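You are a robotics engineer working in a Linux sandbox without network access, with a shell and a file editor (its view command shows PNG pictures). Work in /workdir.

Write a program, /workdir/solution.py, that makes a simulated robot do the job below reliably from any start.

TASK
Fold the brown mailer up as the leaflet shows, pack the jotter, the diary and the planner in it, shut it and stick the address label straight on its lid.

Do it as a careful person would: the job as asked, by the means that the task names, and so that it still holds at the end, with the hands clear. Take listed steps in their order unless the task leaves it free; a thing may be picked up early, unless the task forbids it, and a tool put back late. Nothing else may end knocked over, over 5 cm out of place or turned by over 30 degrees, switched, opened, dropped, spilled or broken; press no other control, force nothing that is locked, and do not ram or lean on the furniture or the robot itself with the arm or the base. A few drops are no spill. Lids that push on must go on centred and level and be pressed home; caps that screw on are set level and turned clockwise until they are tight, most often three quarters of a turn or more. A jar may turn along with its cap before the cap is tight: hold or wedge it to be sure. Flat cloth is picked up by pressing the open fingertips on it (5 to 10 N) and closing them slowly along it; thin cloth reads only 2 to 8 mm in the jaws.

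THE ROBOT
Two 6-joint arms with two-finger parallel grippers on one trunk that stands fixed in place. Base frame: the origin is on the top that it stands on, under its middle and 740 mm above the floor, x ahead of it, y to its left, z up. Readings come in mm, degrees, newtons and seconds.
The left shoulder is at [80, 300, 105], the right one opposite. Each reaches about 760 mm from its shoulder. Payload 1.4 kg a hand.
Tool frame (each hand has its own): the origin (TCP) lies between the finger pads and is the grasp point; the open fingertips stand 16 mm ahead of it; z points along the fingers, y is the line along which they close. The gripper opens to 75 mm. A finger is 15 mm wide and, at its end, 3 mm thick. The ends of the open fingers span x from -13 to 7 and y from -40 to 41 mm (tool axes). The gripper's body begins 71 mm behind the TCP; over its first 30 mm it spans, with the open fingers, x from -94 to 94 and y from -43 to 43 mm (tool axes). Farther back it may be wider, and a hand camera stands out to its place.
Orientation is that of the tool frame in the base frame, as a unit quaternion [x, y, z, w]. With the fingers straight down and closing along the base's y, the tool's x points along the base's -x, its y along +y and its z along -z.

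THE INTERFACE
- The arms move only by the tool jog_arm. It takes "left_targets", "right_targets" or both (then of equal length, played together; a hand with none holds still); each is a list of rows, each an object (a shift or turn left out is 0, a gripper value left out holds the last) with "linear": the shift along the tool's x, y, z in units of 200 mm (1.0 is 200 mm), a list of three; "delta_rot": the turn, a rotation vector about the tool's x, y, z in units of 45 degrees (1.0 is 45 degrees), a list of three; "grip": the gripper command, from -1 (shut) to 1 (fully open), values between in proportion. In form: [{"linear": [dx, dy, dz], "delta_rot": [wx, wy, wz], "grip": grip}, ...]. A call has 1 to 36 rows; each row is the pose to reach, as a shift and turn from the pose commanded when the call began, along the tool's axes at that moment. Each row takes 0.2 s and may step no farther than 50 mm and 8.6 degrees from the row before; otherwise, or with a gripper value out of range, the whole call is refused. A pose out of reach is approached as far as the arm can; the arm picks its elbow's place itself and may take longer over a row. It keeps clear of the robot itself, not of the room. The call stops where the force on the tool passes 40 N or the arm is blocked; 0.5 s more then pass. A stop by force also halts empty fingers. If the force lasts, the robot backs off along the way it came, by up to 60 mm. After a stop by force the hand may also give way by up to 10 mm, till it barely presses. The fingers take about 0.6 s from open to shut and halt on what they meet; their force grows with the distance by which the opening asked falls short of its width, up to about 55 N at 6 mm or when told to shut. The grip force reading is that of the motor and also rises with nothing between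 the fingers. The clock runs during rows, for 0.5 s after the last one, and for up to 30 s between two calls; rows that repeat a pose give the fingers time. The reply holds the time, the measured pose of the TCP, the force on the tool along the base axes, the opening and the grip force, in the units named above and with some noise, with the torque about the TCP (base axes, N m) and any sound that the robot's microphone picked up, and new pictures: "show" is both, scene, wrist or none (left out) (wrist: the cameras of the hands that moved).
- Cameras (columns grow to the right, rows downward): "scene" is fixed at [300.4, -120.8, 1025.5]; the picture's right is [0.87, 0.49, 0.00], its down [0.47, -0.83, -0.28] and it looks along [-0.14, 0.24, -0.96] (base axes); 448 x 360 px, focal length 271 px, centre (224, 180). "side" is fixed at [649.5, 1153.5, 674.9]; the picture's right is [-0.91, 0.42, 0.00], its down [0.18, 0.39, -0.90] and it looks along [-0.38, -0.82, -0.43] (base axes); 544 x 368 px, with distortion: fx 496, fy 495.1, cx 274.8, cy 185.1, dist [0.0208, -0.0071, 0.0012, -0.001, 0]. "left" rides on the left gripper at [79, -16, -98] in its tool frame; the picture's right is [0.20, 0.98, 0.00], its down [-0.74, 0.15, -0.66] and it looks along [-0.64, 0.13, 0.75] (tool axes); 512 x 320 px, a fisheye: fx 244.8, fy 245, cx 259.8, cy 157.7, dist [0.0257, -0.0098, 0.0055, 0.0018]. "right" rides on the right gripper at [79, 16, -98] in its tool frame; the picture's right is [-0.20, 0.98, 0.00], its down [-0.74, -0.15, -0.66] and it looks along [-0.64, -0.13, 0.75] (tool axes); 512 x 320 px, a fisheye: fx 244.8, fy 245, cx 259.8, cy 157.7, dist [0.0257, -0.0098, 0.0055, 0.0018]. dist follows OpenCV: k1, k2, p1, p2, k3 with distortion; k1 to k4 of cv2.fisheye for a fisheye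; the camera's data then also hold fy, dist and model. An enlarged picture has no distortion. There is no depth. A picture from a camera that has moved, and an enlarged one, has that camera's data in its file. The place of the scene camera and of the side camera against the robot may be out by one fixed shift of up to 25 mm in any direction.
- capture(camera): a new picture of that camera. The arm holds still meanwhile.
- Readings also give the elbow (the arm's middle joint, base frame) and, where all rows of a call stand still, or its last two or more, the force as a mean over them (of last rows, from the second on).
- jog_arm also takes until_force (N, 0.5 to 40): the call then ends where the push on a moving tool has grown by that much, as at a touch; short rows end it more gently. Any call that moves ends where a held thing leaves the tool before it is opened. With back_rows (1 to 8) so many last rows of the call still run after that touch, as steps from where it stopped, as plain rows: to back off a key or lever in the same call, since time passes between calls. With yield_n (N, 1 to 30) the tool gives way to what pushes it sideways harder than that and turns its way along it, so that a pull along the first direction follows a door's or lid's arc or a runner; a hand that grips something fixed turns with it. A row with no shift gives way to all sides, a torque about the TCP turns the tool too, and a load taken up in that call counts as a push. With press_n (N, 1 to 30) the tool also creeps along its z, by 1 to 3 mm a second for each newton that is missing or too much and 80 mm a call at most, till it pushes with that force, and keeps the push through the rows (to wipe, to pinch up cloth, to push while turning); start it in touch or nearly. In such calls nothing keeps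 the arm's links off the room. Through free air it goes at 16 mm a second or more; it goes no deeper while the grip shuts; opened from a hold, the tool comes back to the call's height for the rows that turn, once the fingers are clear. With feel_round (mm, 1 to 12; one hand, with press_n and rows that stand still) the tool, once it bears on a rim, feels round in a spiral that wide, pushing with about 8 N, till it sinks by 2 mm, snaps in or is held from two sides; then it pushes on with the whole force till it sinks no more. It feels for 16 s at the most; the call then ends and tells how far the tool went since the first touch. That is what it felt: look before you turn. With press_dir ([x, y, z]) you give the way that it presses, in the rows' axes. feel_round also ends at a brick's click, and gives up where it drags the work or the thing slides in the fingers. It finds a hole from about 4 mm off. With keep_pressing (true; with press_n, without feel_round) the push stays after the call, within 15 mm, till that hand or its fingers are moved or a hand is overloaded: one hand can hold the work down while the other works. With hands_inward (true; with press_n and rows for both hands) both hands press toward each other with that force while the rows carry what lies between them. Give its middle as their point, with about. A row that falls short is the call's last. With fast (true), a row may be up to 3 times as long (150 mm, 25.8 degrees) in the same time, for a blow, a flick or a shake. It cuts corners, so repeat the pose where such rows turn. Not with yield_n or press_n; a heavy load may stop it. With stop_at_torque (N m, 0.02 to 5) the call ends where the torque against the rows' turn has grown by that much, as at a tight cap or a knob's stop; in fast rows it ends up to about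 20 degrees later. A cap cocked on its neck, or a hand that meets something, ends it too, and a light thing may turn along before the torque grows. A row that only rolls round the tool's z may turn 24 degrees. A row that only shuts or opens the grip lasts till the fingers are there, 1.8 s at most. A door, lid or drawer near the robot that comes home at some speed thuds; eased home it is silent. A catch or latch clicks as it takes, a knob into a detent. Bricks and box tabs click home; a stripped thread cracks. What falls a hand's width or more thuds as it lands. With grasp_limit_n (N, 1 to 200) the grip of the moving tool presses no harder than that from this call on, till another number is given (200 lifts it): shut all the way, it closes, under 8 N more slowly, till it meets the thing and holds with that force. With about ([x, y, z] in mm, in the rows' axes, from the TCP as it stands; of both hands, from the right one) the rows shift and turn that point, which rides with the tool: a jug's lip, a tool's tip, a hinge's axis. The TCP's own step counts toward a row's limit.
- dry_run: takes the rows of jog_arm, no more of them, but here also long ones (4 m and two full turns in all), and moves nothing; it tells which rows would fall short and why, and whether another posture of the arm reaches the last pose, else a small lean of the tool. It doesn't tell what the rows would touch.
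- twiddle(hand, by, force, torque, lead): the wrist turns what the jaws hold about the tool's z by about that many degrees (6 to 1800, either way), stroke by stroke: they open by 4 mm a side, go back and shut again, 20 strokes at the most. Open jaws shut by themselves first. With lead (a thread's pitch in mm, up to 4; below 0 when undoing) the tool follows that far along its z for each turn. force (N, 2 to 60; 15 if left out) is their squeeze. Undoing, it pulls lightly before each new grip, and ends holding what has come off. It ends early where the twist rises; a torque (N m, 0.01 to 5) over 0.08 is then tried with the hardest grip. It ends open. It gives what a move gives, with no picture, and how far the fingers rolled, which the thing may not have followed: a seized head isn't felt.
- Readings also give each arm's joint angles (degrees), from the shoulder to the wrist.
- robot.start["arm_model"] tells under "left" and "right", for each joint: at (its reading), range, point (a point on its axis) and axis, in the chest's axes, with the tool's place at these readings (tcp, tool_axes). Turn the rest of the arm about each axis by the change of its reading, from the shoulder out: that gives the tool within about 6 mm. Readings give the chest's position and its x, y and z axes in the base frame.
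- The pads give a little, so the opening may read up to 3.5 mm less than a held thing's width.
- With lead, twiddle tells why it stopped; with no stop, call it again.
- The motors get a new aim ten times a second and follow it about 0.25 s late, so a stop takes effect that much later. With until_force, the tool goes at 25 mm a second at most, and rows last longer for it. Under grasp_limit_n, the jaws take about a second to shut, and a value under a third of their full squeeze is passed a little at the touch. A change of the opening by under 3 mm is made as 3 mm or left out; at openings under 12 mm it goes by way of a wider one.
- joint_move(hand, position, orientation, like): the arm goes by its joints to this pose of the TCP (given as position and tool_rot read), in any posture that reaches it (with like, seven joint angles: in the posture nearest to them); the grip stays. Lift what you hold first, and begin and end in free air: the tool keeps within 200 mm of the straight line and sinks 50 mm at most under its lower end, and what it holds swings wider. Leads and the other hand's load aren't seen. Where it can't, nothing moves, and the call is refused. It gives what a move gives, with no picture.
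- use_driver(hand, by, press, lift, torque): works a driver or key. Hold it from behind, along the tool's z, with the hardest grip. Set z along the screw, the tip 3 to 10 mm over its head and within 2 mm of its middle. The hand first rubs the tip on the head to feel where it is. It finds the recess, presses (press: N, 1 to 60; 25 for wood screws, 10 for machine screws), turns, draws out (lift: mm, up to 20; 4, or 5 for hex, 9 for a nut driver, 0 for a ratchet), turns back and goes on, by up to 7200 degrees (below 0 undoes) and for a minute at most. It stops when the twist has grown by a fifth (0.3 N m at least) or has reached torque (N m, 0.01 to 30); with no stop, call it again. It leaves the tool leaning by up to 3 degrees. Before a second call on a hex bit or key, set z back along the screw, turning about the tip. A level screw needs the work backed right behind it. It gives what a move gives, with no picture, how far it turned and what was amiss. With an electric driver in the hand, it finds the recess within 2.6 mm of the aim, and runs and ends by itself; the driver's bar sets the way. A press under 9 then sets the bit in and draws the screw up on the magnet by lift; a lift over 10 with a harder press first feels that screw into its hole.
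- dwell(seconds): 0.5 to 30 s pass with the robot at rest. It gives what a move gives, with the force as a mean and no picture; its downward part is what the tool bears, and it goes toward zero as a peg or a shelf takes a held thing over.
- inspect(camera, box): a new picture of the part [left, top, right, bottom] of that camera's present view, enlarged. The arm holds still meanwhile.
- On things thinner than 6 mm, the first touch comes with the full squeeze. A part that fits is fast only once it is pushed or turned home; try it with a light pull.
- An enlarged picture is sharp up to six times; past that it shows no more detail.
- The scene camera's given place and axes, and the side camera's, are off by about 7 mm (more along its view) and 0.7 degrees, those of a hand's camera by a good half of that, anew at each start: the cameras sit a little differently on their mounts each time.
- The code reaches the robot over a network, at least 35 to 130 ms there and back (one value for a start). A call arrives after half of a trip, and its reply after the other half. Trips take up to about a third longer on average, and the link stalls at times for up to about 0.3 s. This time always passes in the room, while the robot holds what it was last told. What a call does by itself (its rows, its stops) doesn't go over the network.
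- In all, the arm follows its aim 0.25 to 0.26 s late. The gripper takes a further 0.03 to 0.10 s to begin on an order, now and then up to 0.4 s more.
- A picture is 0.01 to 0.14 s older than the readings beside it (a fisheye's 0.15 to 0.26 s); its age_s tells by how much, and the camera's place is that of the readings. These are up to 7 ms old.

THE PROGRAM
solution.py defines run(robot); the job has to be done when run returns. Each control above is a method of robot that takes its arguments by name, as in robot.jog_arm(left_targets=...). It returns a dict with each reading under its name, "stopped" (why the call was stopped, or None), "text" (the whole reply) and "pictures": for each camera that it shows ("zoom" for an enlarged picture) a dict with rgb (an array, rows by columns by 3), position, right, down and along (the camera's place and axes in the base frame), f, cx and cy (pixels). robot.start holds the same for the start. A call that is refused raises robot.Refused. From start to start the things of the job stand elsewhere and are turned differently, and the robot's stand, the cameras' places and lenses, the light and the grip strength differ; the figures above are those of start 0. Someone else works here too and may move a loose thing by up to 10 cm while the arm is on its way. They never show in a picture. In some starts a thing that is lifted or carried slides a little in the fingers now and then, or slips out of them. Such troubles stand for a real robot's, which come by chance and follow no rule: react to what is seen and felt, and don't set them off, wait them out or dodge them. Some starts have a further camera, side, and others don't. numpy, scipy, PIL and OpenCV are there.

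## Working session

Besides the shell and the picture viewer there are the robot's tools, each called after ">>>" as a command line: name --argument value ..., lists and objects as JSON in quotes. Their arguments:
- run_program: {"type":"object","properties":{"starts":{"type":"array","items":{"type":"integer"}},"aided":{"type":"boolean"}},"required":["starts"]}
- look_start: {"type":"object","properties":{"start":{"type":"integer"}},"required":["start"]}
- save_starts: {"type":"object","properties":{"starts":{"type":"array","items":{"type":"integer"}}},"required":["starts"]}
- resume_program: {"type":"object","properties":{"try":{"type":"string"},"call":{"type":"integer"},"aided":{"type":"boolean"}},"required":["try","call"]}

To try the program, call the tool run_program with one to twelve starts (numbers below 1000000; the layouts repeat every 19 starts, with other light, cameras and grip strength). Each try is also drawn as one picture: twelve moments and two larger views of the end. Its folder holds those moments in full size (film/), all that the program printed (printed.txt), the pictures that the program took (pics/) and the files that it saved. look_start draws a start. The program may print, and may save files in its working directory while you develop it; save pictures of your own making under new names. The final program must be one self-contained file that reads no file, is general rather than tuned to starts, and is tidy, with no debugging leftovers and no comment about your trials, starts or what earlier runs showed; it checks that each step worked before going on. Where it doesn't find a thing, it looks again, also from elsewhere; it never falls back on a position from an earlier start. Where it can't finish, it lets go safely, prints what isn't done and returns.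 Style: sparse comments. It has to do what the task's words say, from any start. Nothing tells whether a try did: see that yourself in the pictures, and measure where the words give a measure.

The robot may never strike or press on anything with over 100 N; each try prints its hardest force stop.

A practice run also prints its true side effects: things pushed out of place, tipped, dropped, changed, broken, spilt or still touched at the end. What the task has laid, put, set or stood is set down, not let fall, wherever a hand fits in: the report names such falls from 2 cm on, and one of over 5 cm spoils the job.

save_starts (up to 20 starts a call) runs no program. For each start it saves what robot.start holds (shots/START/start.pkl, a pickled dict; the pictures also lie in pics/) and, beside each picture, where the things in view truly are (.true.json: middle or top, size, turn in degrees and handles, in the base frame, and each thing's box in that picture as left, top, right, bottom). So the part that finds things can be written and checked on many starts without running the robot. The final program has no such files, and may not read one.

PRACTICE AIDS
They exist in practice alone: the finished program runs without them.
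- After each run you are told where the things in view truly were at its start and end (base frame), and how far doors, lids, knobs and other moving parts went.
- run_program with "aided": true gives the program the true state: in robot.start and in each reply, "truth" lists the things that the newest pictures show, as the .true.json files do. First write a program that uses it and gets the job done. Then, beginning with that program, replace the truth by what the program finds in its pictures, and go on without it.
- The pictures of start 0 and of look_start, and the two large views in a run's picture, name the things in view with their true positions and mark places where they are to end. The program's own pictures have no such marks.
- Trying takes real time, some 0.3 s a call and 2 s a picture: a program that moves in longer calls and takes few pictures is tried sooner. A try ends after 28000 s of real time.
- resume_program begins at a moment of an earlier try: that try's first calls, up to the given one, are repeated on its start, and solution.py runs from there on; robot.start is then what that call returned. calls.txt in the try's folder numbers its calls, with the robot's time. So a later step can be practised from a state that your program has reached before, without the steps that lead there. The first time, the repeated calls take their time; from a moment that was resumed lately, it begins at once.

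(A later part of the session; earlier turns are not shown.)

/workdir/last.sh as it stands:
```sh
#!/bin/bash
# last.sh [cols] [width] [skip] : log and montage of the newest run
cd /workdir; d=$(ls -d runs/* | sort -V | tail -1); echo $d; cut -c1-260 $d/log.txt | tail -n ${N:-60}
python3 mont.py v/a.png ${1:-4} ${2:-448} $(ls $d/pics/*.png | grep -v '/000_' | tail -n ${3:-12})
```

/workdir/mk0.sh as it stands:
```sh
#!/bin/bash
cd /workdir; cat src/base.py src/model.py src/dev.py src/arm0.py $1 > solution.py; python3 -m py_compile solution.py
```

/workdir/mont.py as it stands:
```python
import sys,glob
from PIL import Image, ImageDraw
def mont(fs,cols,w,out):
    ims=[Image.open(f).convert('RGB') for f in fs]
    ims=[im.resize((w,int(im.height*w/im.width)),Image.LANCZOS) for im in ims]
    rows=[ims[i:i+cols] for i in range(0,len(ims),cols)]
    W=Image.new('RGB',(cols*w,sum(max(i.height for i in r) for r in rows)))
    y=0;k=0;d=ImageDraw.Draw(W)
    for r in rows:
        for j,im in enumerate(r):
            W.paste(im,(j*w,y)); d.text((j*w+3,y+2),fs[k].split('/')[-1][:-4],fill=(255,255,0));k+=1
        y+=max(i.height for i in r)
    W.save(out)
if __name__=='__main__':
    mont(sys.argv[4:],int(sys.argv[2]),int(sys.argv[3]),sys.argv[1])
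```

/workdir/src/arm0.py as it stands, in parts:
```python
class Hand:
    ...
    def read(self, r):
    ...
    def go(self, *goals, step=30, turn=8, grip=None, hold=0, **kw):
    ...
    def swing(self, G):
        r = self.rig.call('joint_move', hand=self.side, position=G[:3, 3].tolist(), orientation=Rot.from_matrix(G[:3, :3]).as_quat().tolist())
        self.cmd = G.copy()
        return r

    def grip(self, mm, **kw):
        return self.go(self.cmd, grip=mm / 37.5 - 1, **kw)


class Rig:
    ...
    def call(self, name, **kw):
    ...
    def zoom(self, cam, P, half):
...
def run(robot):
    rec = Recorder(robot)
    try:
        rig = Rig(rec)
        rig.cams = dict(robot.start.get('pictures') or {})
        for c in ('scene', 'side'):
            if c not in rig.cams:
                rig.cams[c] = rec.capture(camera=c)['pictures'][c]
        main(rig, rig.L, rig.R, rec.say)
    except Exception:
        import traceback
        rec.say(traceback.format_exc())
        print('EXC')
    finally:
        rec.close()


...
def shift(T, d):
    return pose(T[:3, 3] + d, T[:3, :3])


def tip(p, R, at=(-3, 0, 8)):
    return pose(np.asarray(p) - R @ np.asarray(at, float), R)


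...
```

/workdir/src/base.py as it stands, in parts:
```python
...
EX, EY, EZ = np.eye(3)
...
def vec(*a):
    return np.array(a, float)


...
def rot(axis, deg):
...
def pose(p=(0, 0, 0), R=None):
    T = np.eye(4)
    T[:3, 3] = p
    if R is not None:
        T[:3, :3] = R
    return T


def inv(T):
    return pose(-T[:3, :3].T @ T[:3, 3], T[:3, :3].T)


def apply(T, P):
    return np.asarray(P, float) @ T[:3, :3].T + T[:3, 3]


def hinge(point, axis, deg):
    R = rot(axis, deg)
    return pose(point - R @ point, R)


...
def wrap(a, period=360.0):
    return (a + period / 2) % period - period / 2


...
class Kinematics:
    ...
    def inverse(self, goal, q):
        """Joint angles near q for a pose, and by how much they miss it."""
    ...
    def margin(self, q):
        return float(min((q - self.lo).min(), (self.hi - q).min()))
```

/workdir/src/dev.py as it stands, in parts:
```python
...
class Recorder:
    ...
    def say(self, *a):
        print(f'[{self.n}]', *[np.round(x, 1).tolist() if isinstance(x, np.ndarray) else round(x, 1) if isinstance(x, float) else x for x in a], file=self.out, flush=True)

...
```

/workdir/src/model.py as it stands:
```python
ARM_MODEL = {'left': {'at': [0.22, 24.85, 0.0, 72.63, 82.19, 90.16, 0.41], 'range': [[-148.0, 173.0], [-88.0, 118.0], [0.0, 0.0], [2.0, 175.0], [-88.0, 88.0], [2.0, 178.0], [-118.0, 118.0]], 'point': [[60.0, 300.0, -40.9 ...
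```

View /workdir/v/a.png

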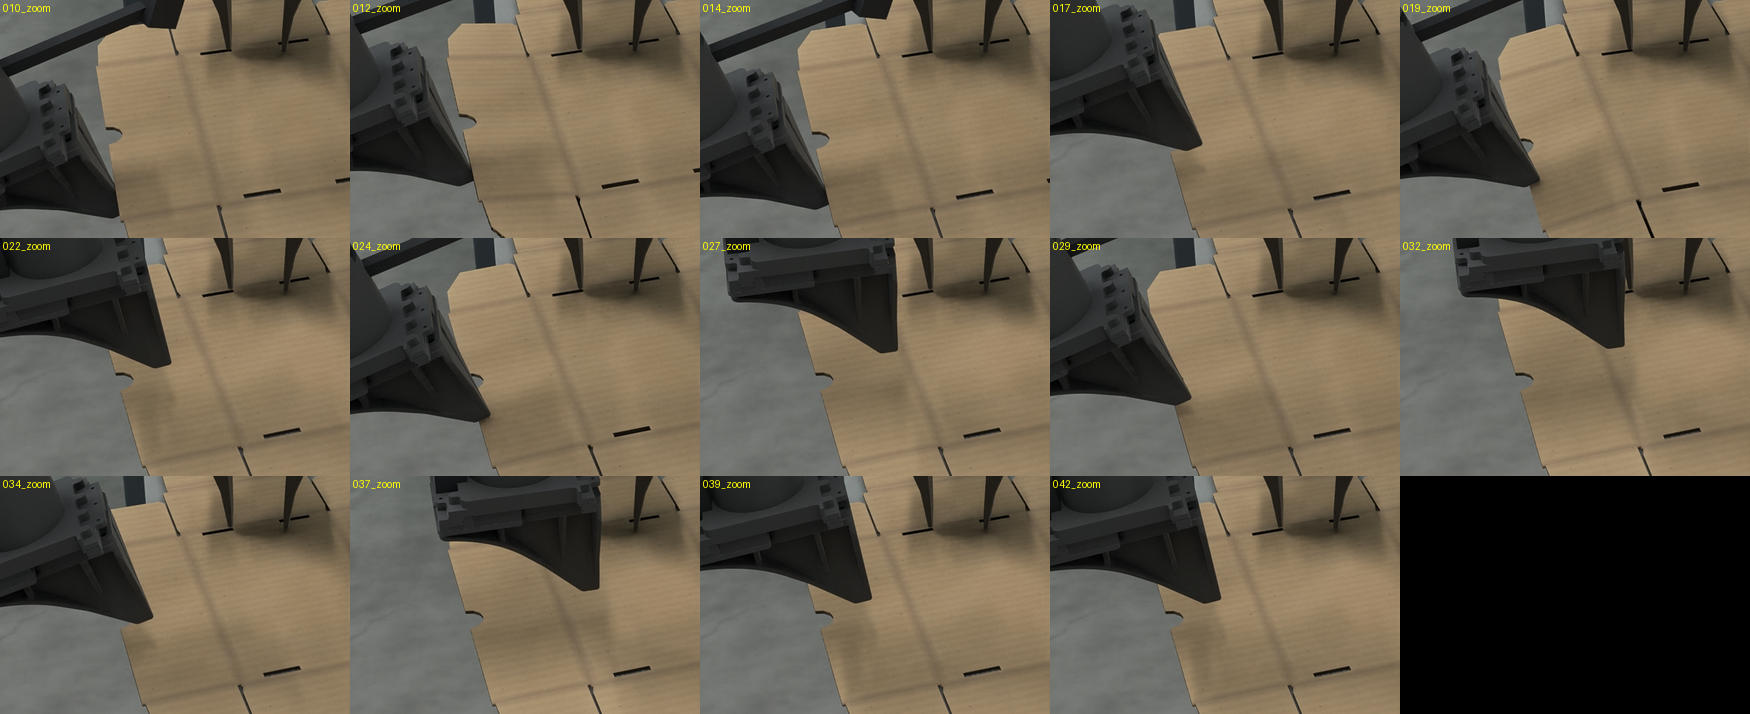

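```bash
cd /workdir; cat >> src/arm0.py <<'E'


def toward(az, lean, roll=0):
    """Fingers leaning `lean` from straight down, pointing to azimuth az; roll 0: camera underneath."""
    return rot(EZ, az) @ rot(EY, -lean) @ np.diag([-1., 1, -1]) @ rot(EZ, roll)
E
cat > t_ik.py <<'E'
import pickle,sys
exec(open('src/base.py').read()); exec(open('src/model.py').read()); exec(open('src/arm0.py').read())
K={h[0]:Kinematics(ARM_MODEL[h],vec(0,0,105)) for h in ('left','right')}
def ik(h,T):
    k=K[h]; best=None
    az=math.degrees(math.atan2(T[1,3]-k.point[0][1],T[0,3]-60))*(-1 if h=='l' else 1)
    for r in (0,-90,90):
        q,e=k.inverse(T,[az,25,85,50,90,r]); q[5]=wrap(q[5])
        s=k.margin(q)-100*(e>1)
        if best is None or s>best[0]: best=(s,q)
    return round(best[0]),np.round(best[1]).astype(int).tolist()
E
python3 -i t_ik.py <<'E' 2>&1 | tr -d '>.' 
for az,lean,roll in [(140,55,180),(140,55,90),(140,55,135),(140,55,-135),(140,55,-90),(150,55,135),(160,50,135),(150,30,135),(150,10,135),(150,-15,135)]:
    print(az,lean,roll,ik('r',tip((370,170,-5),toward(az,lean,roll),(0,0,16))),ik('r',tip((310,170,50),toward(az,lean,roll),(0,0,16))))

E
```

```text
   140 55 180 (-93, [39, 76, 35, 81, 36, 73]) (-108, [43, 81, 13, 96, 36, 78])
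140 55 90 (-86, [42, 71, 37, 74, 35, -7]) (-93, [46, 67, 35, 81, 35, -5])
140 55 135 (-92, [40, 75, 35, 80, 36, 31]) (-94, [44, 69, 35, 82, 35, 37])
140 55 -135 (-100, [39, 75, 35, 83, 36, 118]) (-6, [43, 62, 47, 80, 36, 124])
140 55 -90 (-146, [41, 87, 4, 101, 36, 164]) (-54, [45, 55, 55, 76, 35, 172])
150 55 135 (-101, [41, 76, 35, 89, 39, 18]) (-104, [45, 70, 35, 92, 37, 23])
160 50 135 (-106, [43, 75, 35, 94, 47, 10]) (-109, [47, 69, 35, 97, 45, 14])
150 30 135 (-89, [46, 68, 38, 77, 61, 32]) (-91, [50, 61, 38, 79, 60, 38])
150 10 135 (-87, [51, 64, 38, 75, 80, 37]) (-96, [56, 59, 36, 84, 80, 41])
150 -15 135 (-90, [58, 65, 35, 78, 105, 43]) (-97, [64, 59, 35, 85, 105, 49])
 
```

```bash
cd /workdir; python3 -i t_ik.py <<'E' 2>&1 | tr -d '>.' 
for P in [(372,200,-15),(372,100,-15),(420,100,-15),(420,20,-15)]:
  print(P)
  for az in (-100,-115,-130,-150):
    print('  ',az,[(lean,round(math.degrees(math.atan(math.tan(math.radians(lean))*-math.cos(math.radians(az))))),max((ik('l',tip(P,toward(az,lean,roll),(0,0,16)))[0],roll) for roll in range(-180,180,45))) for lean in (20,35,50,65)])

E
```

```text
     (372, 200, -15)
   -100 [(20, 4, (39, -180)), (35, 7, (38, -180)), (50, 12, (31, -180)), (65, 20, (21, 135))]
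   -115 [(20, 9, (32, -180)), (35, 16, (25, -180)), (50, 27, (17, 135)), (65, 42, (2, 135))]
   -130 [(20, 13, (25, -45)), (35, 24, (16, 135)), (50, 37, (3, 135)), (65, 54, (-11, 90))]
   -150 [(20, 17, (20, 135)), (35, 31, (5, 135)), (50, 46, (-10, 90)), (65, 62, (-27, 90))]
(372, 100, -15)
   -100 [(20, 4, (43, 0)), (35, 7, (46, -135)), (50, 12, (38, -45)), (65, 20, (24, -135))]
   -115 [(20, 9, (37, -180)), (35, 16, (34, -180)), (50, 27, (28, -180)), (65, 42, (19, 135))]
   -130 [(20, 13, (28, -180)), (35, 24, (20, -180)), (50, 37, (12, 135)), (65, 54, (-3, 135))]
   -150 [(20, 17, (21, 135)), (35, 31, (7, 135)), (50, 46, (-7, 90)), (65, 62, (-25, 90))]
(420, 100, -15)
   -100 [(20, 4, (37, 0)), (35, 7, (40, 0)), (50, 12, (38, -45)), (65, 20, (24, -135))]
   -115 [(20, 9, (30, -180)), (35, 16, (26, -180)), (50, 27, (19, -180)), (65, 42, (9, 135))]
   -130 [(20, 13, (20, -180)), (35, 24, (15, 135)), (50, 37, (1, 135)), (65, 54, (-14, 90))]
   -150 [(20, 17, (12, 135)), (35, 31, (-5, 135)), (50, 46, (-21, 90)), (65, 62, (-129, -90))]
(420, 20, -15)
   -100 [(20, 4, (35, 0)), (35, 7, (45, 0)), (50, 12, (40, 0)), (65, 20, (25, 0))]
   -115 [(20, 9, (28, 0)), (35, 16, (31, -180)), (50, 27, (29, -180)), (65, 42, (20, -180))]
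   -130 [(20, 13, (20, 0)), (35, 24, (13, 0)), (50, 37, (7, 135)), (65, 54, (-12, 135))]
   -150 [(20, 17, (9, 135)), (35, 31, (-10, 0)), (50, 46, (-58, 45)), (65, 62, (-126, 135))]
 
```

```bash
cd /workdir; cat > exp/e4.py <<'E'
def main(rig, L, R, say):
    M = pose((257, 202, 0), rot(EZ, 4))
    m = lambda x, y, z: apply(M, (x, y, z))
    F = (-2, 0, 16)
    R.grip(60)
    R.swing(tip(m(0, -60, 30), toward(80, 35), F))
    R.go(shift(R.cmd, (0, 0, -40)), step=5, until_force=5)
    R.go(shift(R.cmd, (0, 0, -10)), hold=2)
    F = (2, 0, 16)
    L.grip(0)
    Rl = toward(-122, 50, 135)
    L.swing(tip(m(150, 40, 20), Rl, F))
    L.go(tip(m(135, 30, -28), Rl, F), tip(m(104, 20, -28), Rl, F), step=8)
    def shot():
        say(apply(inv(M), apply(L.T, F)))
        rig.zoom('scene', m(80, 0, 35), 150)
    shot()
    def arc(a, r=42):
        c, s = math.cos(math.radians(a)), math.sin(math.radians(a))
        return tip(m(59 + r * c + 1.5 * s, 20, 1.5 + r * s - 1.5 * c), Rl, F)
    L.go(tip(m(104, 20, -5), Rl, F), step=5, hold=1)
    shot()
    a0 = -10
    for a in (20, 40, 60, 80, 100, 120):
        L.go(*[arc(b) for b in range(a0, a + 1, 5)], step=5, hold=1)
        shot()
        a0 = max(-10, a - 60)
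        L.go(*[arc(b) for b in range(a, a0 - 1, -10)], step=10, hold=1)
        shot()
    rig.call('dwell', seconds=20)
    shot()
E
./mk0.sh exp/e4.py
```

```text
(no output)
```

>>> run_program --starts '[9]' --aided true

```text
start 9: the program ran to its end; ended at 7 s after 6 calls; force stops 0; side effects: order is still touched; picture: runs/010_start9/film.png
truly, at the start (base frame, mm): brown mailer middle [257.0, 202.0, 2.0], turned 94.0 degrees; jotter middle [284.0, -107.0, 8.0], turned 90.0 degrees; brown mailer inside top [253.0, 202.0, 3.0], turned 94.0 degrees; diary middle [173.0, -138.0, 8.0], turned 80.0 degrees; planner middle [7.0, -160.0, 8.0], turned 92.0 degrees; address label middle [253.0, 509.0, 75.0], turned 85.0 degrees; brown mailer right front ear middle [338.0, 330.0, 2.0], turned to -0.0 degrees (shut 90.0, open 0.0); brown mailer front wall middle [348.0, 209.0, 2.0], turned to -0.0 degrees (shut 90.0, open 0.0); brown mailer right outer wall middle [247.0, 333.0, 2.0], turned to -0.0 degrees (shut 90.0, open 0.0); brown mailer right wall top middle [244.0, 369.0, 2.0], turned to 0.0 degrees (shut 90.0, open 0.0); spare roller middle [208.0, -300.0, 17.0], turned 90.0 degrees; brown mailer right inner wall middle [241.0, 404.0, 2.0], turned to 0.0 degrees (shut 90.0, open 0.0); brown mailer left front ear middle [357.0, 89.0, 2.0], turned to -0.0 degrees (shut 90.0, open 0.0); brown mailer right back ear middle [158.0, 316.0, 2.0], turned to 0.0 degrees (shut 90.0, open 0.0); brown mailer back wall middle [166.0, 195.0, 2.0], turned to -0.0 degrees (shut 90.0, open 0.0); brown mailer left outer wall middle [267.0, 72.0, 2.0], turned to -0.0 degrees (shut 90.0, open 0.0)
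truly, at the end (base frame, mm): brown mailer middle [257.0, 203.0, 2.0], turned 95.0 degrees; jotter middle [284.0, -107.0, 8.0], turned 90.0 degrees; brown mailer inside top [253.0, 203.0, 3.0], turned 95.0 degrees; diary middle [173.0, -138.0, 8.0], turned 80.0 degrees; planner middle [7.0, -160.0, 8.0], turned 92.0 degrees; address label middle [253.0, 509.0, 75.0], turned 85.0 degrees; brown mailer left outer wall middle [268.0, 73.0, 2.0], turned to 0.0 degrees (shut 90.0, open 0.0); brown mailer left wall top middle [271.0, 37.0, 2.0], turned to -0.0 degrees (shut 90.0, open 0.0); brown mailer left back ear middle [177.0, 75.0, 2.0], turned to 0.0 degrees (shut 90.0, open 0.0); brown mailer left front ear middle [357.0, 90.0, 2.0], turned to 0.0 degrees (shut 90.0, open 0.0); brown mailer back wall middle [166.0, 196.0, 2.0], turned to 0.0 degrees (shut 90.0, open 0.0); brown mailer front wall middle [348.0, 211.0, 2.0], turned to 0.0 degrees (shut 90.0, open 0.0); brown mailer left inner wall middle [273.0, 2.0, 2.0], turned to -0.0 degrees (shut 90.0, open 0.0); brown mailer right front ear middle [338.0, 331.0, 2.0], turned to 0.0 degrees (shut 90.0, open 0.0); brown mailer left lid wing middle [85.0, 78.0, 2.0], turned to 0.0 degrees (shut 90.0, open 0.0); brown mailer lid middle [76.0, 189.0, 2.0], turned to -0.0 degrees (shut 90.0, open 0.0)
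truly, parts that move: brown mailer right front ear turns from 90 (shut) to 0 (open) degrees: -0 at the start, -0 to -0 on the way, 0 at the end; brown mailer front wall turns from 90 (shut) to 0 (open) degrees: -0 at the start, -0 to -0 on the way, 0 at the end; brown mailer right outer wall turns from 90 (shut) to 0 (open) degrees: -0 at the start, -0 to -0 on the way, -0 at the end; brown mailer right wall top turns from 90 (shut) to 0 (open) degrees: 0 at the start, 0 to 0 on the way, 0 at the end; brown mailer right inner wall turns from 90 (shut) to 0 (open) degrees: 0 at the start, 0 to 0 on the way, 0 at the end; brown mailer left front ear turns from 90 (shut) to 0 (open) degrees: -0 at the start, -0 to -0 on the way, 0 at the end; brown mailer right back ear turns from 90 (shut) to 0 (open) degrees: 0 at the start, 0 to 0 on the way, 0 at the end; brown mailer back wall turns from 90 (shut) to 0 (open) degrees: -0 at the start, -0 to -0 on the way, 0 at the end
EXC
```

```bash
cd /workdir; ./last.sh 5 350 15 | cut -c1-140
```

```text
runs/010_start9
[1] jog_a r 1.0 [398.1, -298.2, 131.0] F [-0.2, 0.2, 0.1] q [0.0, 25.0, 73.0, 82.0, 90.0, 0.0] o 59.9 
[2] joint r 2.4 [260.1, 131.6, 43.6] F [0.8, 0.4, 2.1] q [63.0, 26.0, 95.0, 25.0, 81.0, -14.0] o 59.9 
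[3] jog_a r 4.0 [257.9, 132.0, 28.3] F [-1.6, -1.3, -0.2] q [63.0, 27.0, 97.0, 22.0, 80.0, -14.0] o 59.9 {'stopped': 'stopped in row 5 (righ
[4] jog_a r 5.2 [257.8, 132.5, 25.7] F [-1.0, -5.1, 14.1] q [63.0, 27.0, 98.0, 20.0, 80.0, -14.0] o 59.9 
[5] jog_a l 6.5 [398.1, 297.5, 131.8] F [0.1, -0.2, -0.4] q [0.0, 25.0, 73.0, 82.0, 90.0, 0.0] o 0.0 
[6] Traceback (most recent call last):
  File "solution.py", line 261, in run
    main(rig, rig.L, rig.R, rec.say)
    ~~~~^^^^^^^^^^^^^^^^^^^^^^^^^^^^
  File "solution.py", line 317, in main
    L.swing(tip(m(150, 40, 20), Rl, F))
    ~~~~~~~^^^^^^^^^^^^^^^^^^^^^^^^^^^^
  File "solution.py", line 217, in swing
    r = self.rig.call('joint_move', hand=self.side, position=G[:3, 3].tolist(), orientation=Rot.from_matrix(G[:3, :3]).as_quat().tolist())
  File "solution.py", line 231, in call
    r = getattr(self.robot, name)(**kw)
  File "solution.py", line 147, in call
    r = getattr(self.r, name)(**kw)
           ~~~~~~~~~~~~^^
Refused: it found no way there; nothing moved
Traceback (most recent call last):
AttributeError: '_idat' object has no attribute 'fileno'

During handling of the above exception, another exception occurred:

Traceback (most recent call last):
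  File "/workdir/mont.py", line 15, in <module>
    mont(sys.argv[4:],int(sys.argv[2]),int(sys.argv[3]),sys.argv[1])
    ~~~~^^^^^^^^^^^^^^^^^^^^^^^^^^^^^^^^^^^^^^^^^^^^^^^^^^^^^^^^^^^^
  File "/workdir/mont.py", line 13, in mont
    W.save(out)
    ~~~~~~^^^^^
ValueError: cannot write empty image
```

View /workdir/v/a.png

```bash
cd /workdir; sed -i 's/Rl = toward(-122, 50, 135)/Rl = toward(-118, 50, 150)/; s/m(150, 40, 20)/m(140, 0, 5)/; s/m(135, 30, -28)/m(135, 0, -28)/; s/m(104, 20, /m(104, 0, /g; s/1.5 \* s, 20,/1.5 * s, 10,/' exp/e4.py
python3 -i t_ik.py <<'E' 2>&1 | tr -d '>.' 
M = pose((257, 202, 0), rot(EZ, 4))
for p in [(140,0,5),(135,0,-28),(104,0,-28),(90,10,30),(59,10,42),(40,10,36)]: print(ik('l',tip(apply(M,p),toward(-118,50,150),(0,0,16))))

E
sed -i 's/rec.say(traceback.format_exc())/rec.say(traceback.format_exc()[-600:])/' src/arm0.py; ./mk0.sh exp/e4.py
```

```text
   (5, [-10, 50, 82, 83, 53, 70])
(10, [-10, 53, 85, 78, 53, 70])
(16, [-10, 48, 96, 72, 53, 69])
(7, [-12, 38, 98, 81, 54, 67])
(8, [-13, 31, 107, 80, 55, 67])
(11, [-13, 29, 112, 77, 55, 66])
 
```

>>> run_program --starts '[9]' --aided true

```text
start 9: the program ran to its end; ended at 67 s after 36 calls; force stops 0; side effects: order is still touched; picture: runs/011_start9/film.png
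truly, at the start (base frame, mm): brown mailer middle [257.0, 202.0, 2.0], turned 94.0 degrees; jotter middle [284.0, -107.0, 8.0], turned 90.0 degrees; brown mailer inside top [253.0, 202.0, 3.0], turned 94.0 degrees; diary middle [173.0, -138.0, 8.0], turned 80.0 degrees; planner middle [7.0, -160.0, 8.0], turned 92.0 degrees; address label middle [253.0, 509.0, 75.0], turned 85.0 degrees; brown mailer right front ear middle [338.0, 330.0, 2.0], turned to -0.0 degrees (shut 90.0, open 0.0); brown mailer front wall middle [348.0, 209.0, 2.0], turned to -0.0 degrees (shut 90.0, open 0.0); brown mailer right outer wall middle [247.0, 333.0, 2.0], turned to -0.0 degrees (shut 90.0, open 0.0); brown mailer right wall top middle [244.0, 369.0, 2.0], turned to 0.0 degrees (shut 90.0, open 0.0); spare roller middle [208.0, -300.0, 17.0], turned 90.0 degrees; brown mailer right inner wall middle [241.0, 404.0, 2.0], turned to 0.0 degrees (shut 90.0, open 0.0); brown mailer left front ear middle [357.0, 89.0, 2.0], turned to -0.0 degrees (shut 90.0, open 0.0); brown mailer right back ear middle [158.0, 316.0, 2.0], turned to 0.0 degrees (shut 90.0, open 0.0); brown mailer back wall middle [166.0, 195.0, 2.0], turned to -0.0 degrees (shut 90.0, open 0.0); brown mailer left outer wall middle [267.0, 72.0, 2.0], turned to -0.0 degrees (shut 90.0, open 0.0)
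truly, at the end (base frame, mm): brown mailer middle [243.0, 208.0, 2.0], turned 101.0 degrees; jotter middle [284.0, -107.0, 8.0], turned 90.0 degrees; brown mailer inside top [239.0, 207.0, 3.0], turned 101.0 degrees; diary middle [173.0, -138.0, 8.0], turned 80.0 degrees; planner middle [7.0, -160.0, 8.0], turned 92.0 degrees; address label middle [253.0, 509.0, 75.0], turned 85.0 degrees; brown mailer front wall middle [332.0, 225.0, 2.0], turned to 0.0 degrees (shut 90.0, open 0.0); brown mailer left outer wall middle [268.0, 79.0, 2.0], turned to 0.0 degrees (shut 90.0, open 0.0); brown mailer left wall top middle [274.0, 44.0, 2.0], turned to -0.0 degrees (shut 90.0, open 0.0); brown mailer left back ear middle [177.0, 72.0, 2.0], turned to 0.1 degrees (shut 90.0, open 0.0); brown mailer left front ear middle [354.0, 106.0, 2.0], turned to 0.0 degrees (shut 90.0, open 0.0); brown mailer back wall middle [153.0, 191.0, 2.0], turned to 0.0 degrees (shut 90.0, open 0.0); brown mailer right front ear middle [308.0, 344.0, 2.0], turned to 1.1 degrees (shut 90.0, open 0.0); brown mailer left inner wall middle [281.0, 10.0, 2.0], turned to -0.0 degrees (shut 90.0, open 0.0); brown mailer right outer wall middle [218.0, 337.0, 2.0], turned to 0.0 degrees (shut 90.0, open 0.0); brown mailer left lid wing middle [85.0, 64.0, 2.0], turned to 0.0 degrees (shut 90.0, open 0.0)
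truly, parts that move: brown mailer right front ear turns from 90 (shut) to 0 (open) degrees: -0 at the start, -0 to 1.2 on the way, 1.1 at the end; brown mailer front wall turns from 90 (shut) to 0 (open) degrees: -0 at the start, -0.2 to 12.8 on the way, 0 at the end; brown mailer right outer wall turns from 90 (shut) to 0 (open) degrees: -0 at the start, -0 to 0.1 on the way, 0 at the end; brown mailer right wall top turns from 90 (shut) to 0 (open) degrees: 0 at the start, 0 to 0 on the way, -0 at the end; brown mailer right inner wall turns from 90 (shut) to 0 (open) degrees: 0 at the start, 0 to 0 on the way, 0 at the end; brown mailer left front ear turns from 90 (shut) to 0 (open) degrees: -0 at the start, -0 to -0 on the way, 0 at the end; brown mailer right back ear turns from 90 (shut) to 0 (open) degrees: 0 at the start, 0 to 0 on the way, 0 at the end; brown mailer back wall turns from 90 (shut) to 0 (open) degrees: -0 at the start, -0 to 0.4 on the way, 0 at the end
```

```bash
cd /workdir; ./last.sh 5 350 15 2>&1 | cut -c1-140
```

```text
runs/011_start9
[1] jog_a r 1.0 [398.1, -298.2, 131.0] F [-0.2, 0.2, 0.1] q [0.0, 25.0, 73.0, 82.0, 90.0, 0.0] o 59.9 
[2] joint r 2.4 [260.1, 131.6, 43.6] F [0.8, 0.4, 2.1] q [63.0, 26.0, 95.0, 25.0, 81.0, -14.0] o 59.9 
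[3] jog_a r 4.0 [257.8, 132.0, 28.3] F [-1.5, -1.2, -0.2] q [63.0, 27.0, 97.0, 22.0, 80.0, -14.0] o 59.9 {'stopped': 'stopped in row 5 (righ
[4] jog_a r 5.1 [257.8, 132.5, 25.7] F [-1.0, -5.2, 14.3] q [63.0, 27.0, 98.0, 20.0, 80.0, -14.0] o 59.9 
[5] jog_a l 6.3 [398.1, 297.5, 131.8] F [0.0, 0.1, -0.1] q [0.0, 25.0, 73.0, 82.0, 90.0, 0.0] o 0.0 
[6] joint l 7.5 [402.5, 224.4, 14.4] F [4.9, 1.8, -0.6] q [-10.0, 50.0, 82.0, 83.0, 53.0, 70.0] o 0.0 
[7] jog_a l 9.8 [377.7, 225.7, -19.6] F [14.4, 9.9, 10.5] q [-11.0, 47.0, 96.0, 70.0, 53.0, 69.0] o 0.0 
[7] [116.5, 3.3, -29.0]
[8] zoom scene M[250, 203, 2] yaw97 tilt0
[9] jog_a l 11.7 [371.4, 224.0, -3.5] F [2.7, 1.3, -2.0] q [-10.0, 45.0, 96.0, 73.0, 54.0, 68.0] o 0.0 
[9] [109.8, 2.3, -12.9]
[10] zoom scene M[246, 204, 2] yaw99 tilt0 FW=2 RFE=1
[11] jog_a l 14.3 [367.8, 232.2, 17.3] F [4.3, 0.9, -2.8] q [-12.0, 42.0, 96.0, 77.0, 54.0, 67.0] o 0.0 
[11] [106.9, 10.5, 8.0]
[12] zoom scene M[244, 206, 2] yaw100 tilt0 FW=6 RFE=1
[13] jog_a l 15.9 [366.1, 232.0, 8.5] F [10.2, 3.2, 17.7] q [-12.0, 44.0, 96.0, 76.0, 54.0, 68.0] o 0.0 
[13] [105.0, 10.4, -0.6]
[14] zoom scene M[244, 206, 2] yaw100 tilt0 FW=1 RFE=1
[15] jog_a l 18.9 [364.3, 234.6, 26.2] F [4.4, 3.2, -3.6] q [-12.0, 39.0, 97.0, 77.0, 55.0, 68.0] o 0.0 
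[15] [103.8, 13.3, 16.6]
[16] zoom scene M[242, 207, 2] yaw101 tilt0 FW=13 RFE=1
[17] jog_a l 20.9 [360.8, 232.3, 17.9] F [14.6, 8.8, 28.0] q [-12.0, 43.0, 96.0, 80.0, 54.0, 68.0] o 0.0 
[17] [99.4, 11.0, 9.1]
[18] zoom scene M[242, 207, 2] yaw101 tilt0 RFE=1
[19] jog_a l 24.8 [343.5, 229.4, 45.9] F [2.5, 0.7, -0.9] q [-12.0, 36.0, 100.0, 81.0, 54.0, 67.0] o 0.0 
[19] [82.0, 9.4, 37.0]
[20] zoom scene M[242, 207, 2] yaw101 tilt0 RFE=1
[21] jog_a l 27.0 [359.6, 231.2, 20.2] F [6.4, 4.0, 16.0] q [-12.0, 43.0, 96.0, 80.0, 54.0, 68.0] o 0.0 
[21] [98.0, 10.0, 11.4]
[22] zoom scene M[242, 207, 2] yaw101 tilt0 RFE=1
[23] jog_a l 31.2 [330.1, 228.2, 52.2] F [2.3, 0.4, -1.9] q [-13.0, 33.0, 104.0, 81.0, 54.0, 67.0] o 0.0 
[23] [68.6, 9.1, 43.3]
[24] zoom scene M[242, 207, 2] yaw101 tilt0 RFE=1
[25] jog_a l 33.5 [360.4, 230.8, 24.6] F [-1.5, -0.3, -1.8] q [-12.0, 42.0, 96.0, 80.0, 54.0, 67.0] o 0.0 
[25] [98.9, 9.7, 15.6]
[26] zoom scene M[242, 207, 2] yaw101 tilt0 RFE=1
[27] jog_a l 37.7 [314.9, 227.9, 52.3] F [2.1, 0.1, -0.9] q [-13.0, 31.0, 108.0, 80.0, 55.0, 66.0] o 0.0 
[27] [53.3, 9.9, 43.4]
[28] zoom scene M[242, 207, 2] yaw101 tilt0 RFE=1
[29] jog_a l 39.9 [353.4, 231.1, 36.6] F [1.9, 0.7, -0.7] q [-12.0, 39.0, 98.0, 81.0, 54.0, 67.0] o 0.0 
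[29] [92.0, 10.5, 27.6]
[30] zoom scene M[242, 208, 2] yaw101 tilt0 RFE=1
[31] jog_a l 44.1 [301.8, 226.7, 47.8] F [0.4, 1.1, -0.8] q [-14.0, 29.0, 112.0, 77.0, 55.0, 66.0] o 0.0 
[31] [40.2, 9.6, 38.9]
[32] zoom scene M[243, 208, 2] yaw101 tilt0 RFE=1
[33] jog_a l 46.4 [342.4, 229.6, 45.6] F [-1.7, -0.1, 1.0] q [-12.0, 36.0, 100.0, 81.0, 54.0, 67.0] o 0.0 
[33] [80.9, 9.7, 36.6]
[34] zoom scene M[243, 208, 2] yaw101 tilt0 RFE=1
[35] [81.0, 9.6, 36.5]
[36] zoom scene M[243, 208, 2] yaw101 tilt0 RFE=1
```

```bash
cd /workdir
cat > src/mailer.py <<'E'
CARD = 3.0


def mirrored(half):
    return half + [(x, -y) for x, y in half[::-1]]


def mailer_panels():
    """Each panel: its parent, its crease (a point, and the axis that folds it in) and its outline on the flat blank."""
    notch = [(124 - 11 * math.cos(a), 11 * math.sin(a)) for a in np.radians([15, 45, 70, 90])]
    round_end = [(-277 - 20 * math.sin(a), 62.5 + 20 * math.cos(a)) for a in np.radians([90, 68, 45, 22, 0])]
    wing = [(-126.5, 87.5), (-128, 96), (-132, 105), (-139, 114.5), (-149, 124), (-162, 133.5), (-180, 143.5),
            (-212, 143.5), (-232, 87.5)]
    ear = [(62, 95), (122, 95), (119.5, 125), (105.5, 149.5), (65.5, 149.5), (62, 146)]
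    panels = {
        'base': (None, None, None, mirrored([(-59, 98), (59, 98)])),
        'front': ('base', (59, 0), -EY, mirrored(notch + [(124, 95), (59, 95)])),
        'back': ('base', (-59, 0), EY, mirrored([(-124, 95), (-59, 95)])),
        'lid': ('back', (-124, 0), EY, mirrored([(-239, 87.5), (-124, 87.5)])),
        'tuck': ('lid', (-239, 0), EY, mirrored(round_end + [(-239, 82.5)])),
    }
    for s, tag in ((1, '+'), (-1, '-')):
        for name, parent, y, outline in (
                ('front ear', 'front', 95, ear),
                ('back ear', 'back', 95, [(-x, y) for x, y in ear]),
                ('wing', 'lid', 87.5, wing),
                ('outer', 'base', 98, [(-60.5, 98), (60.5, 98), (60.5, 163.3), (-60.5, 163.3)]),
                ('top', 'outer' + tag, 163.3, [(-56.5, 163.3), (56.5, 163.3), (56.5, 169.8), (-56.5, 169.8)]),
                ('inner', 'top' + tag, 169.8, [(-56.5, 169.8), (56.5, 169.8), (53.5, 233), (-53.5, 233)])):
            panels[name + tag] = (parent, (0, s * y), s * EX, [(u, s * v) for u, v in outline])
    return panels


PANELS = mailer_panels()


def panel_poses(M, folds):
    """Where each panel's flat coordinates lie, for the mailer's pose M and the creases' angles."""
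    out = {}
    for name, (parent, point, axis, _) in PANELS.items():
        out[name] = M if parent is None else out[parent] @ hinge(vec(*point, CARD / 2), axis, folds.get(name, 0.0))
    return out


def inside(outline, P):
    """Which of the points lie within the outline."""
    hit = np.zeros(P.shape[:-1], bool)
    for (x0, y0), (x1, y1) in zip(outline, outline[1:] + outline[:1]):
        if y0 != y1:
            hit ^= ((y0 > P[..., 1]) != (y1 > P[..., 1])) & (P[..., 0] < x0 + (P[..., 1] - y0) * (x1 - x0) / (y1 - y0))
    return hit


def rim(name, spacing):
    """Points along a panel's outline, with outward normals."""
    outline = np.array(PANELS[name][3], float)
    after = np.roll(outline, -1, 0)
    turn = np.sign(np.sum(outline[:, 0] * after[:, 1] - outline[:, 1] * after[:, 0]))
    points, normals = [], []
    for a, b in zip(outline, after):
        length = np.linalg.norm(b - a)
        n = max(1, round(length / spacing))
        for t in (np.arange(n) + 0.5) / n:
            points.append([*(a + t * (b - a)), 0])
            normals.append(turn * vec(b[1] - a[1], a[0] - b[0], 0) / length)
    return np.array(points), np.array(normals)


def blank_edges(spacing=6):
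    points, normals = map(np.vstack, zip(*(rim(name, spacing) for name in PANELS)))
    free = np.ones(len(points), bool)
    for _, _, _, outline in PANELS.values():
        for reach in (1, 5):
            free &= ~inside(outline, points + reach * normals)
    return points[free] + CARD * EZ, normals[free]
E
cat > src/camera.py <<'E'
class View:
    """A picture with its camera. T takes camera axes (right, down, along) to the base frame."""

    def __init__(self, pic):
        self.rgb = np.asarray(pic['rgb'])
        axes = np.column_stack([pic['right'], pic['down'], pic['along']])
        self.T = pose(pic['position'], Rot.from_matrix(axes).as_matrix())
        self.f = vec(pic['f'], pic.get('fy', pic['f']))
        self.c = vec(pic['cx'], pic['cy']) - 0.5
        self.model, self.dist = pic.get('model'), pic.get('dist')

    def project(self, P, T=None):
        p = apply(inv(self.T if T is None else T), P)
        x, y, z = p[..., 0], p[..., 1], p[..., 2]
        if self.model == 'fisheye':
            r = np.hypot(x, y) + 1e-9
            a = np.minimum(np.arctan2(r, z), 1.6)
            k = a * (1 + sum(d * a ** (2 * i + 2) for i, d in enumerate(self.dist))) / r
            u, v = k * x, k * y
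        else:
            z = np.maximum(z, 1e-3)
            u, v = x / z, y / z
            if self.model:
                k1, k2, p1, p2, k3 = self.dist
                r2 = np.minimum(u * u + v * v, 1.5)
                k = 1 + r2 * (k1 + r2 * (k2 + r2 * k3))
                u, v = (u * k + 2 * p1 * u * v + p2 * (r2 + 2 * u * u), v * k + p1 * (r2 + 2 * v * v) + 2 * p2 * u * v)
        return np.stack([u, v], -1) * self.f + self.c

    def shows(self, uv, border=2):
        h, w = self.rgb.shape[:2]
        return (uv[..., 0] > border) & (uv[..., 0] < w - 1 - border) & (uv[..., 1] > border) & (uv[..., 1] < h - 1 - border)

    def sample(self, image, uv):
        uv = np.clip(uv, -1e4, 1e4).astype(np.float32)
        return cv2.remap(image, uv[..., 0], uv[..., 1], cv2.INTER_LINEAR)
E
cat > devlib.py <<'E'
import json,pickle,glob,sys,os
from PIL import Image
for _f in ('base','model','mailer','camera'): exec(open(f'/workdir/src/{_f}.py').read())
def load(f):
    f=f[:-4] if f.endswith('.png') else f
    c=json.load(open(f+'.json')); c['rgb']=np.array(Image.open(f+'.png').convert('RGB')); return View(c)
def save(im,f='v/a.png'): Image.fromarray(im).save(f)
def tile(ims,cols):
    h=max(i.shape[0] for i in ims); w=max(i.shape[1] for i in ims)
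    out=np.zeros((h*((len(ims)+cols-1)//cols),w*cols,3),'u1')
    for k,i in enumerate(ims): out[k//cols*h:k//cols*h+i.shape[0],k%cols*w:k%cols*w+i.shape[1]]=i if i.ndim==3 else i[...,None]
    return out
def truth0(i):
    T={}
    for f in glob.glob(f'/workdir/shots/{i}/pics/*.true.json'):
        for t in json.load(open(f))['things']: T.setdefault(t['name'],t)
    return T
def true_M(i):
    T=truth0(i); c=np.array(T['brown mailer']['centre'][:2]); return pose((*c,0),rot(EZ,T['brown mailer']['yaw']-90))
E
cat > t_rect.py <<'E'
exec(open('devlib.py').read())
M=pose((240,153,0),rot(EZ,-6))@pose((-17.8,-5.4,0),rot(EZ,0.17))
S=3
X,Y=np.meshgrid(np.arange(-310,140,1/S),np.arange(-245,245,1/S),indexing='ij')
P=apply(M,np.stack([X,Y,0*X+3],-1))
out=np.zeros(X.shape+(3,),np.uint8)
for n in [8,2,3,4,5,6,7]:
    v=load(f'runs/004_start1/pics/{n:03d}_zoom'); uv=v.project(P); ok=v.shows(uv); out[ok]=v.sample(v.rgb,uv)[ok]
o=np.clip((out.astype(float)-40)*1.8,0,255).astype('u1')
for n in PANELS:
    for p in rim(n,3)[0]: cv2.circle(o,(int(round((p[1]+245)*S)),int(round((p[0]+310)*S))),1,(0,255,255),-1)
save(o)
E
python3 t_rect.py
```

```text
(no output)
```

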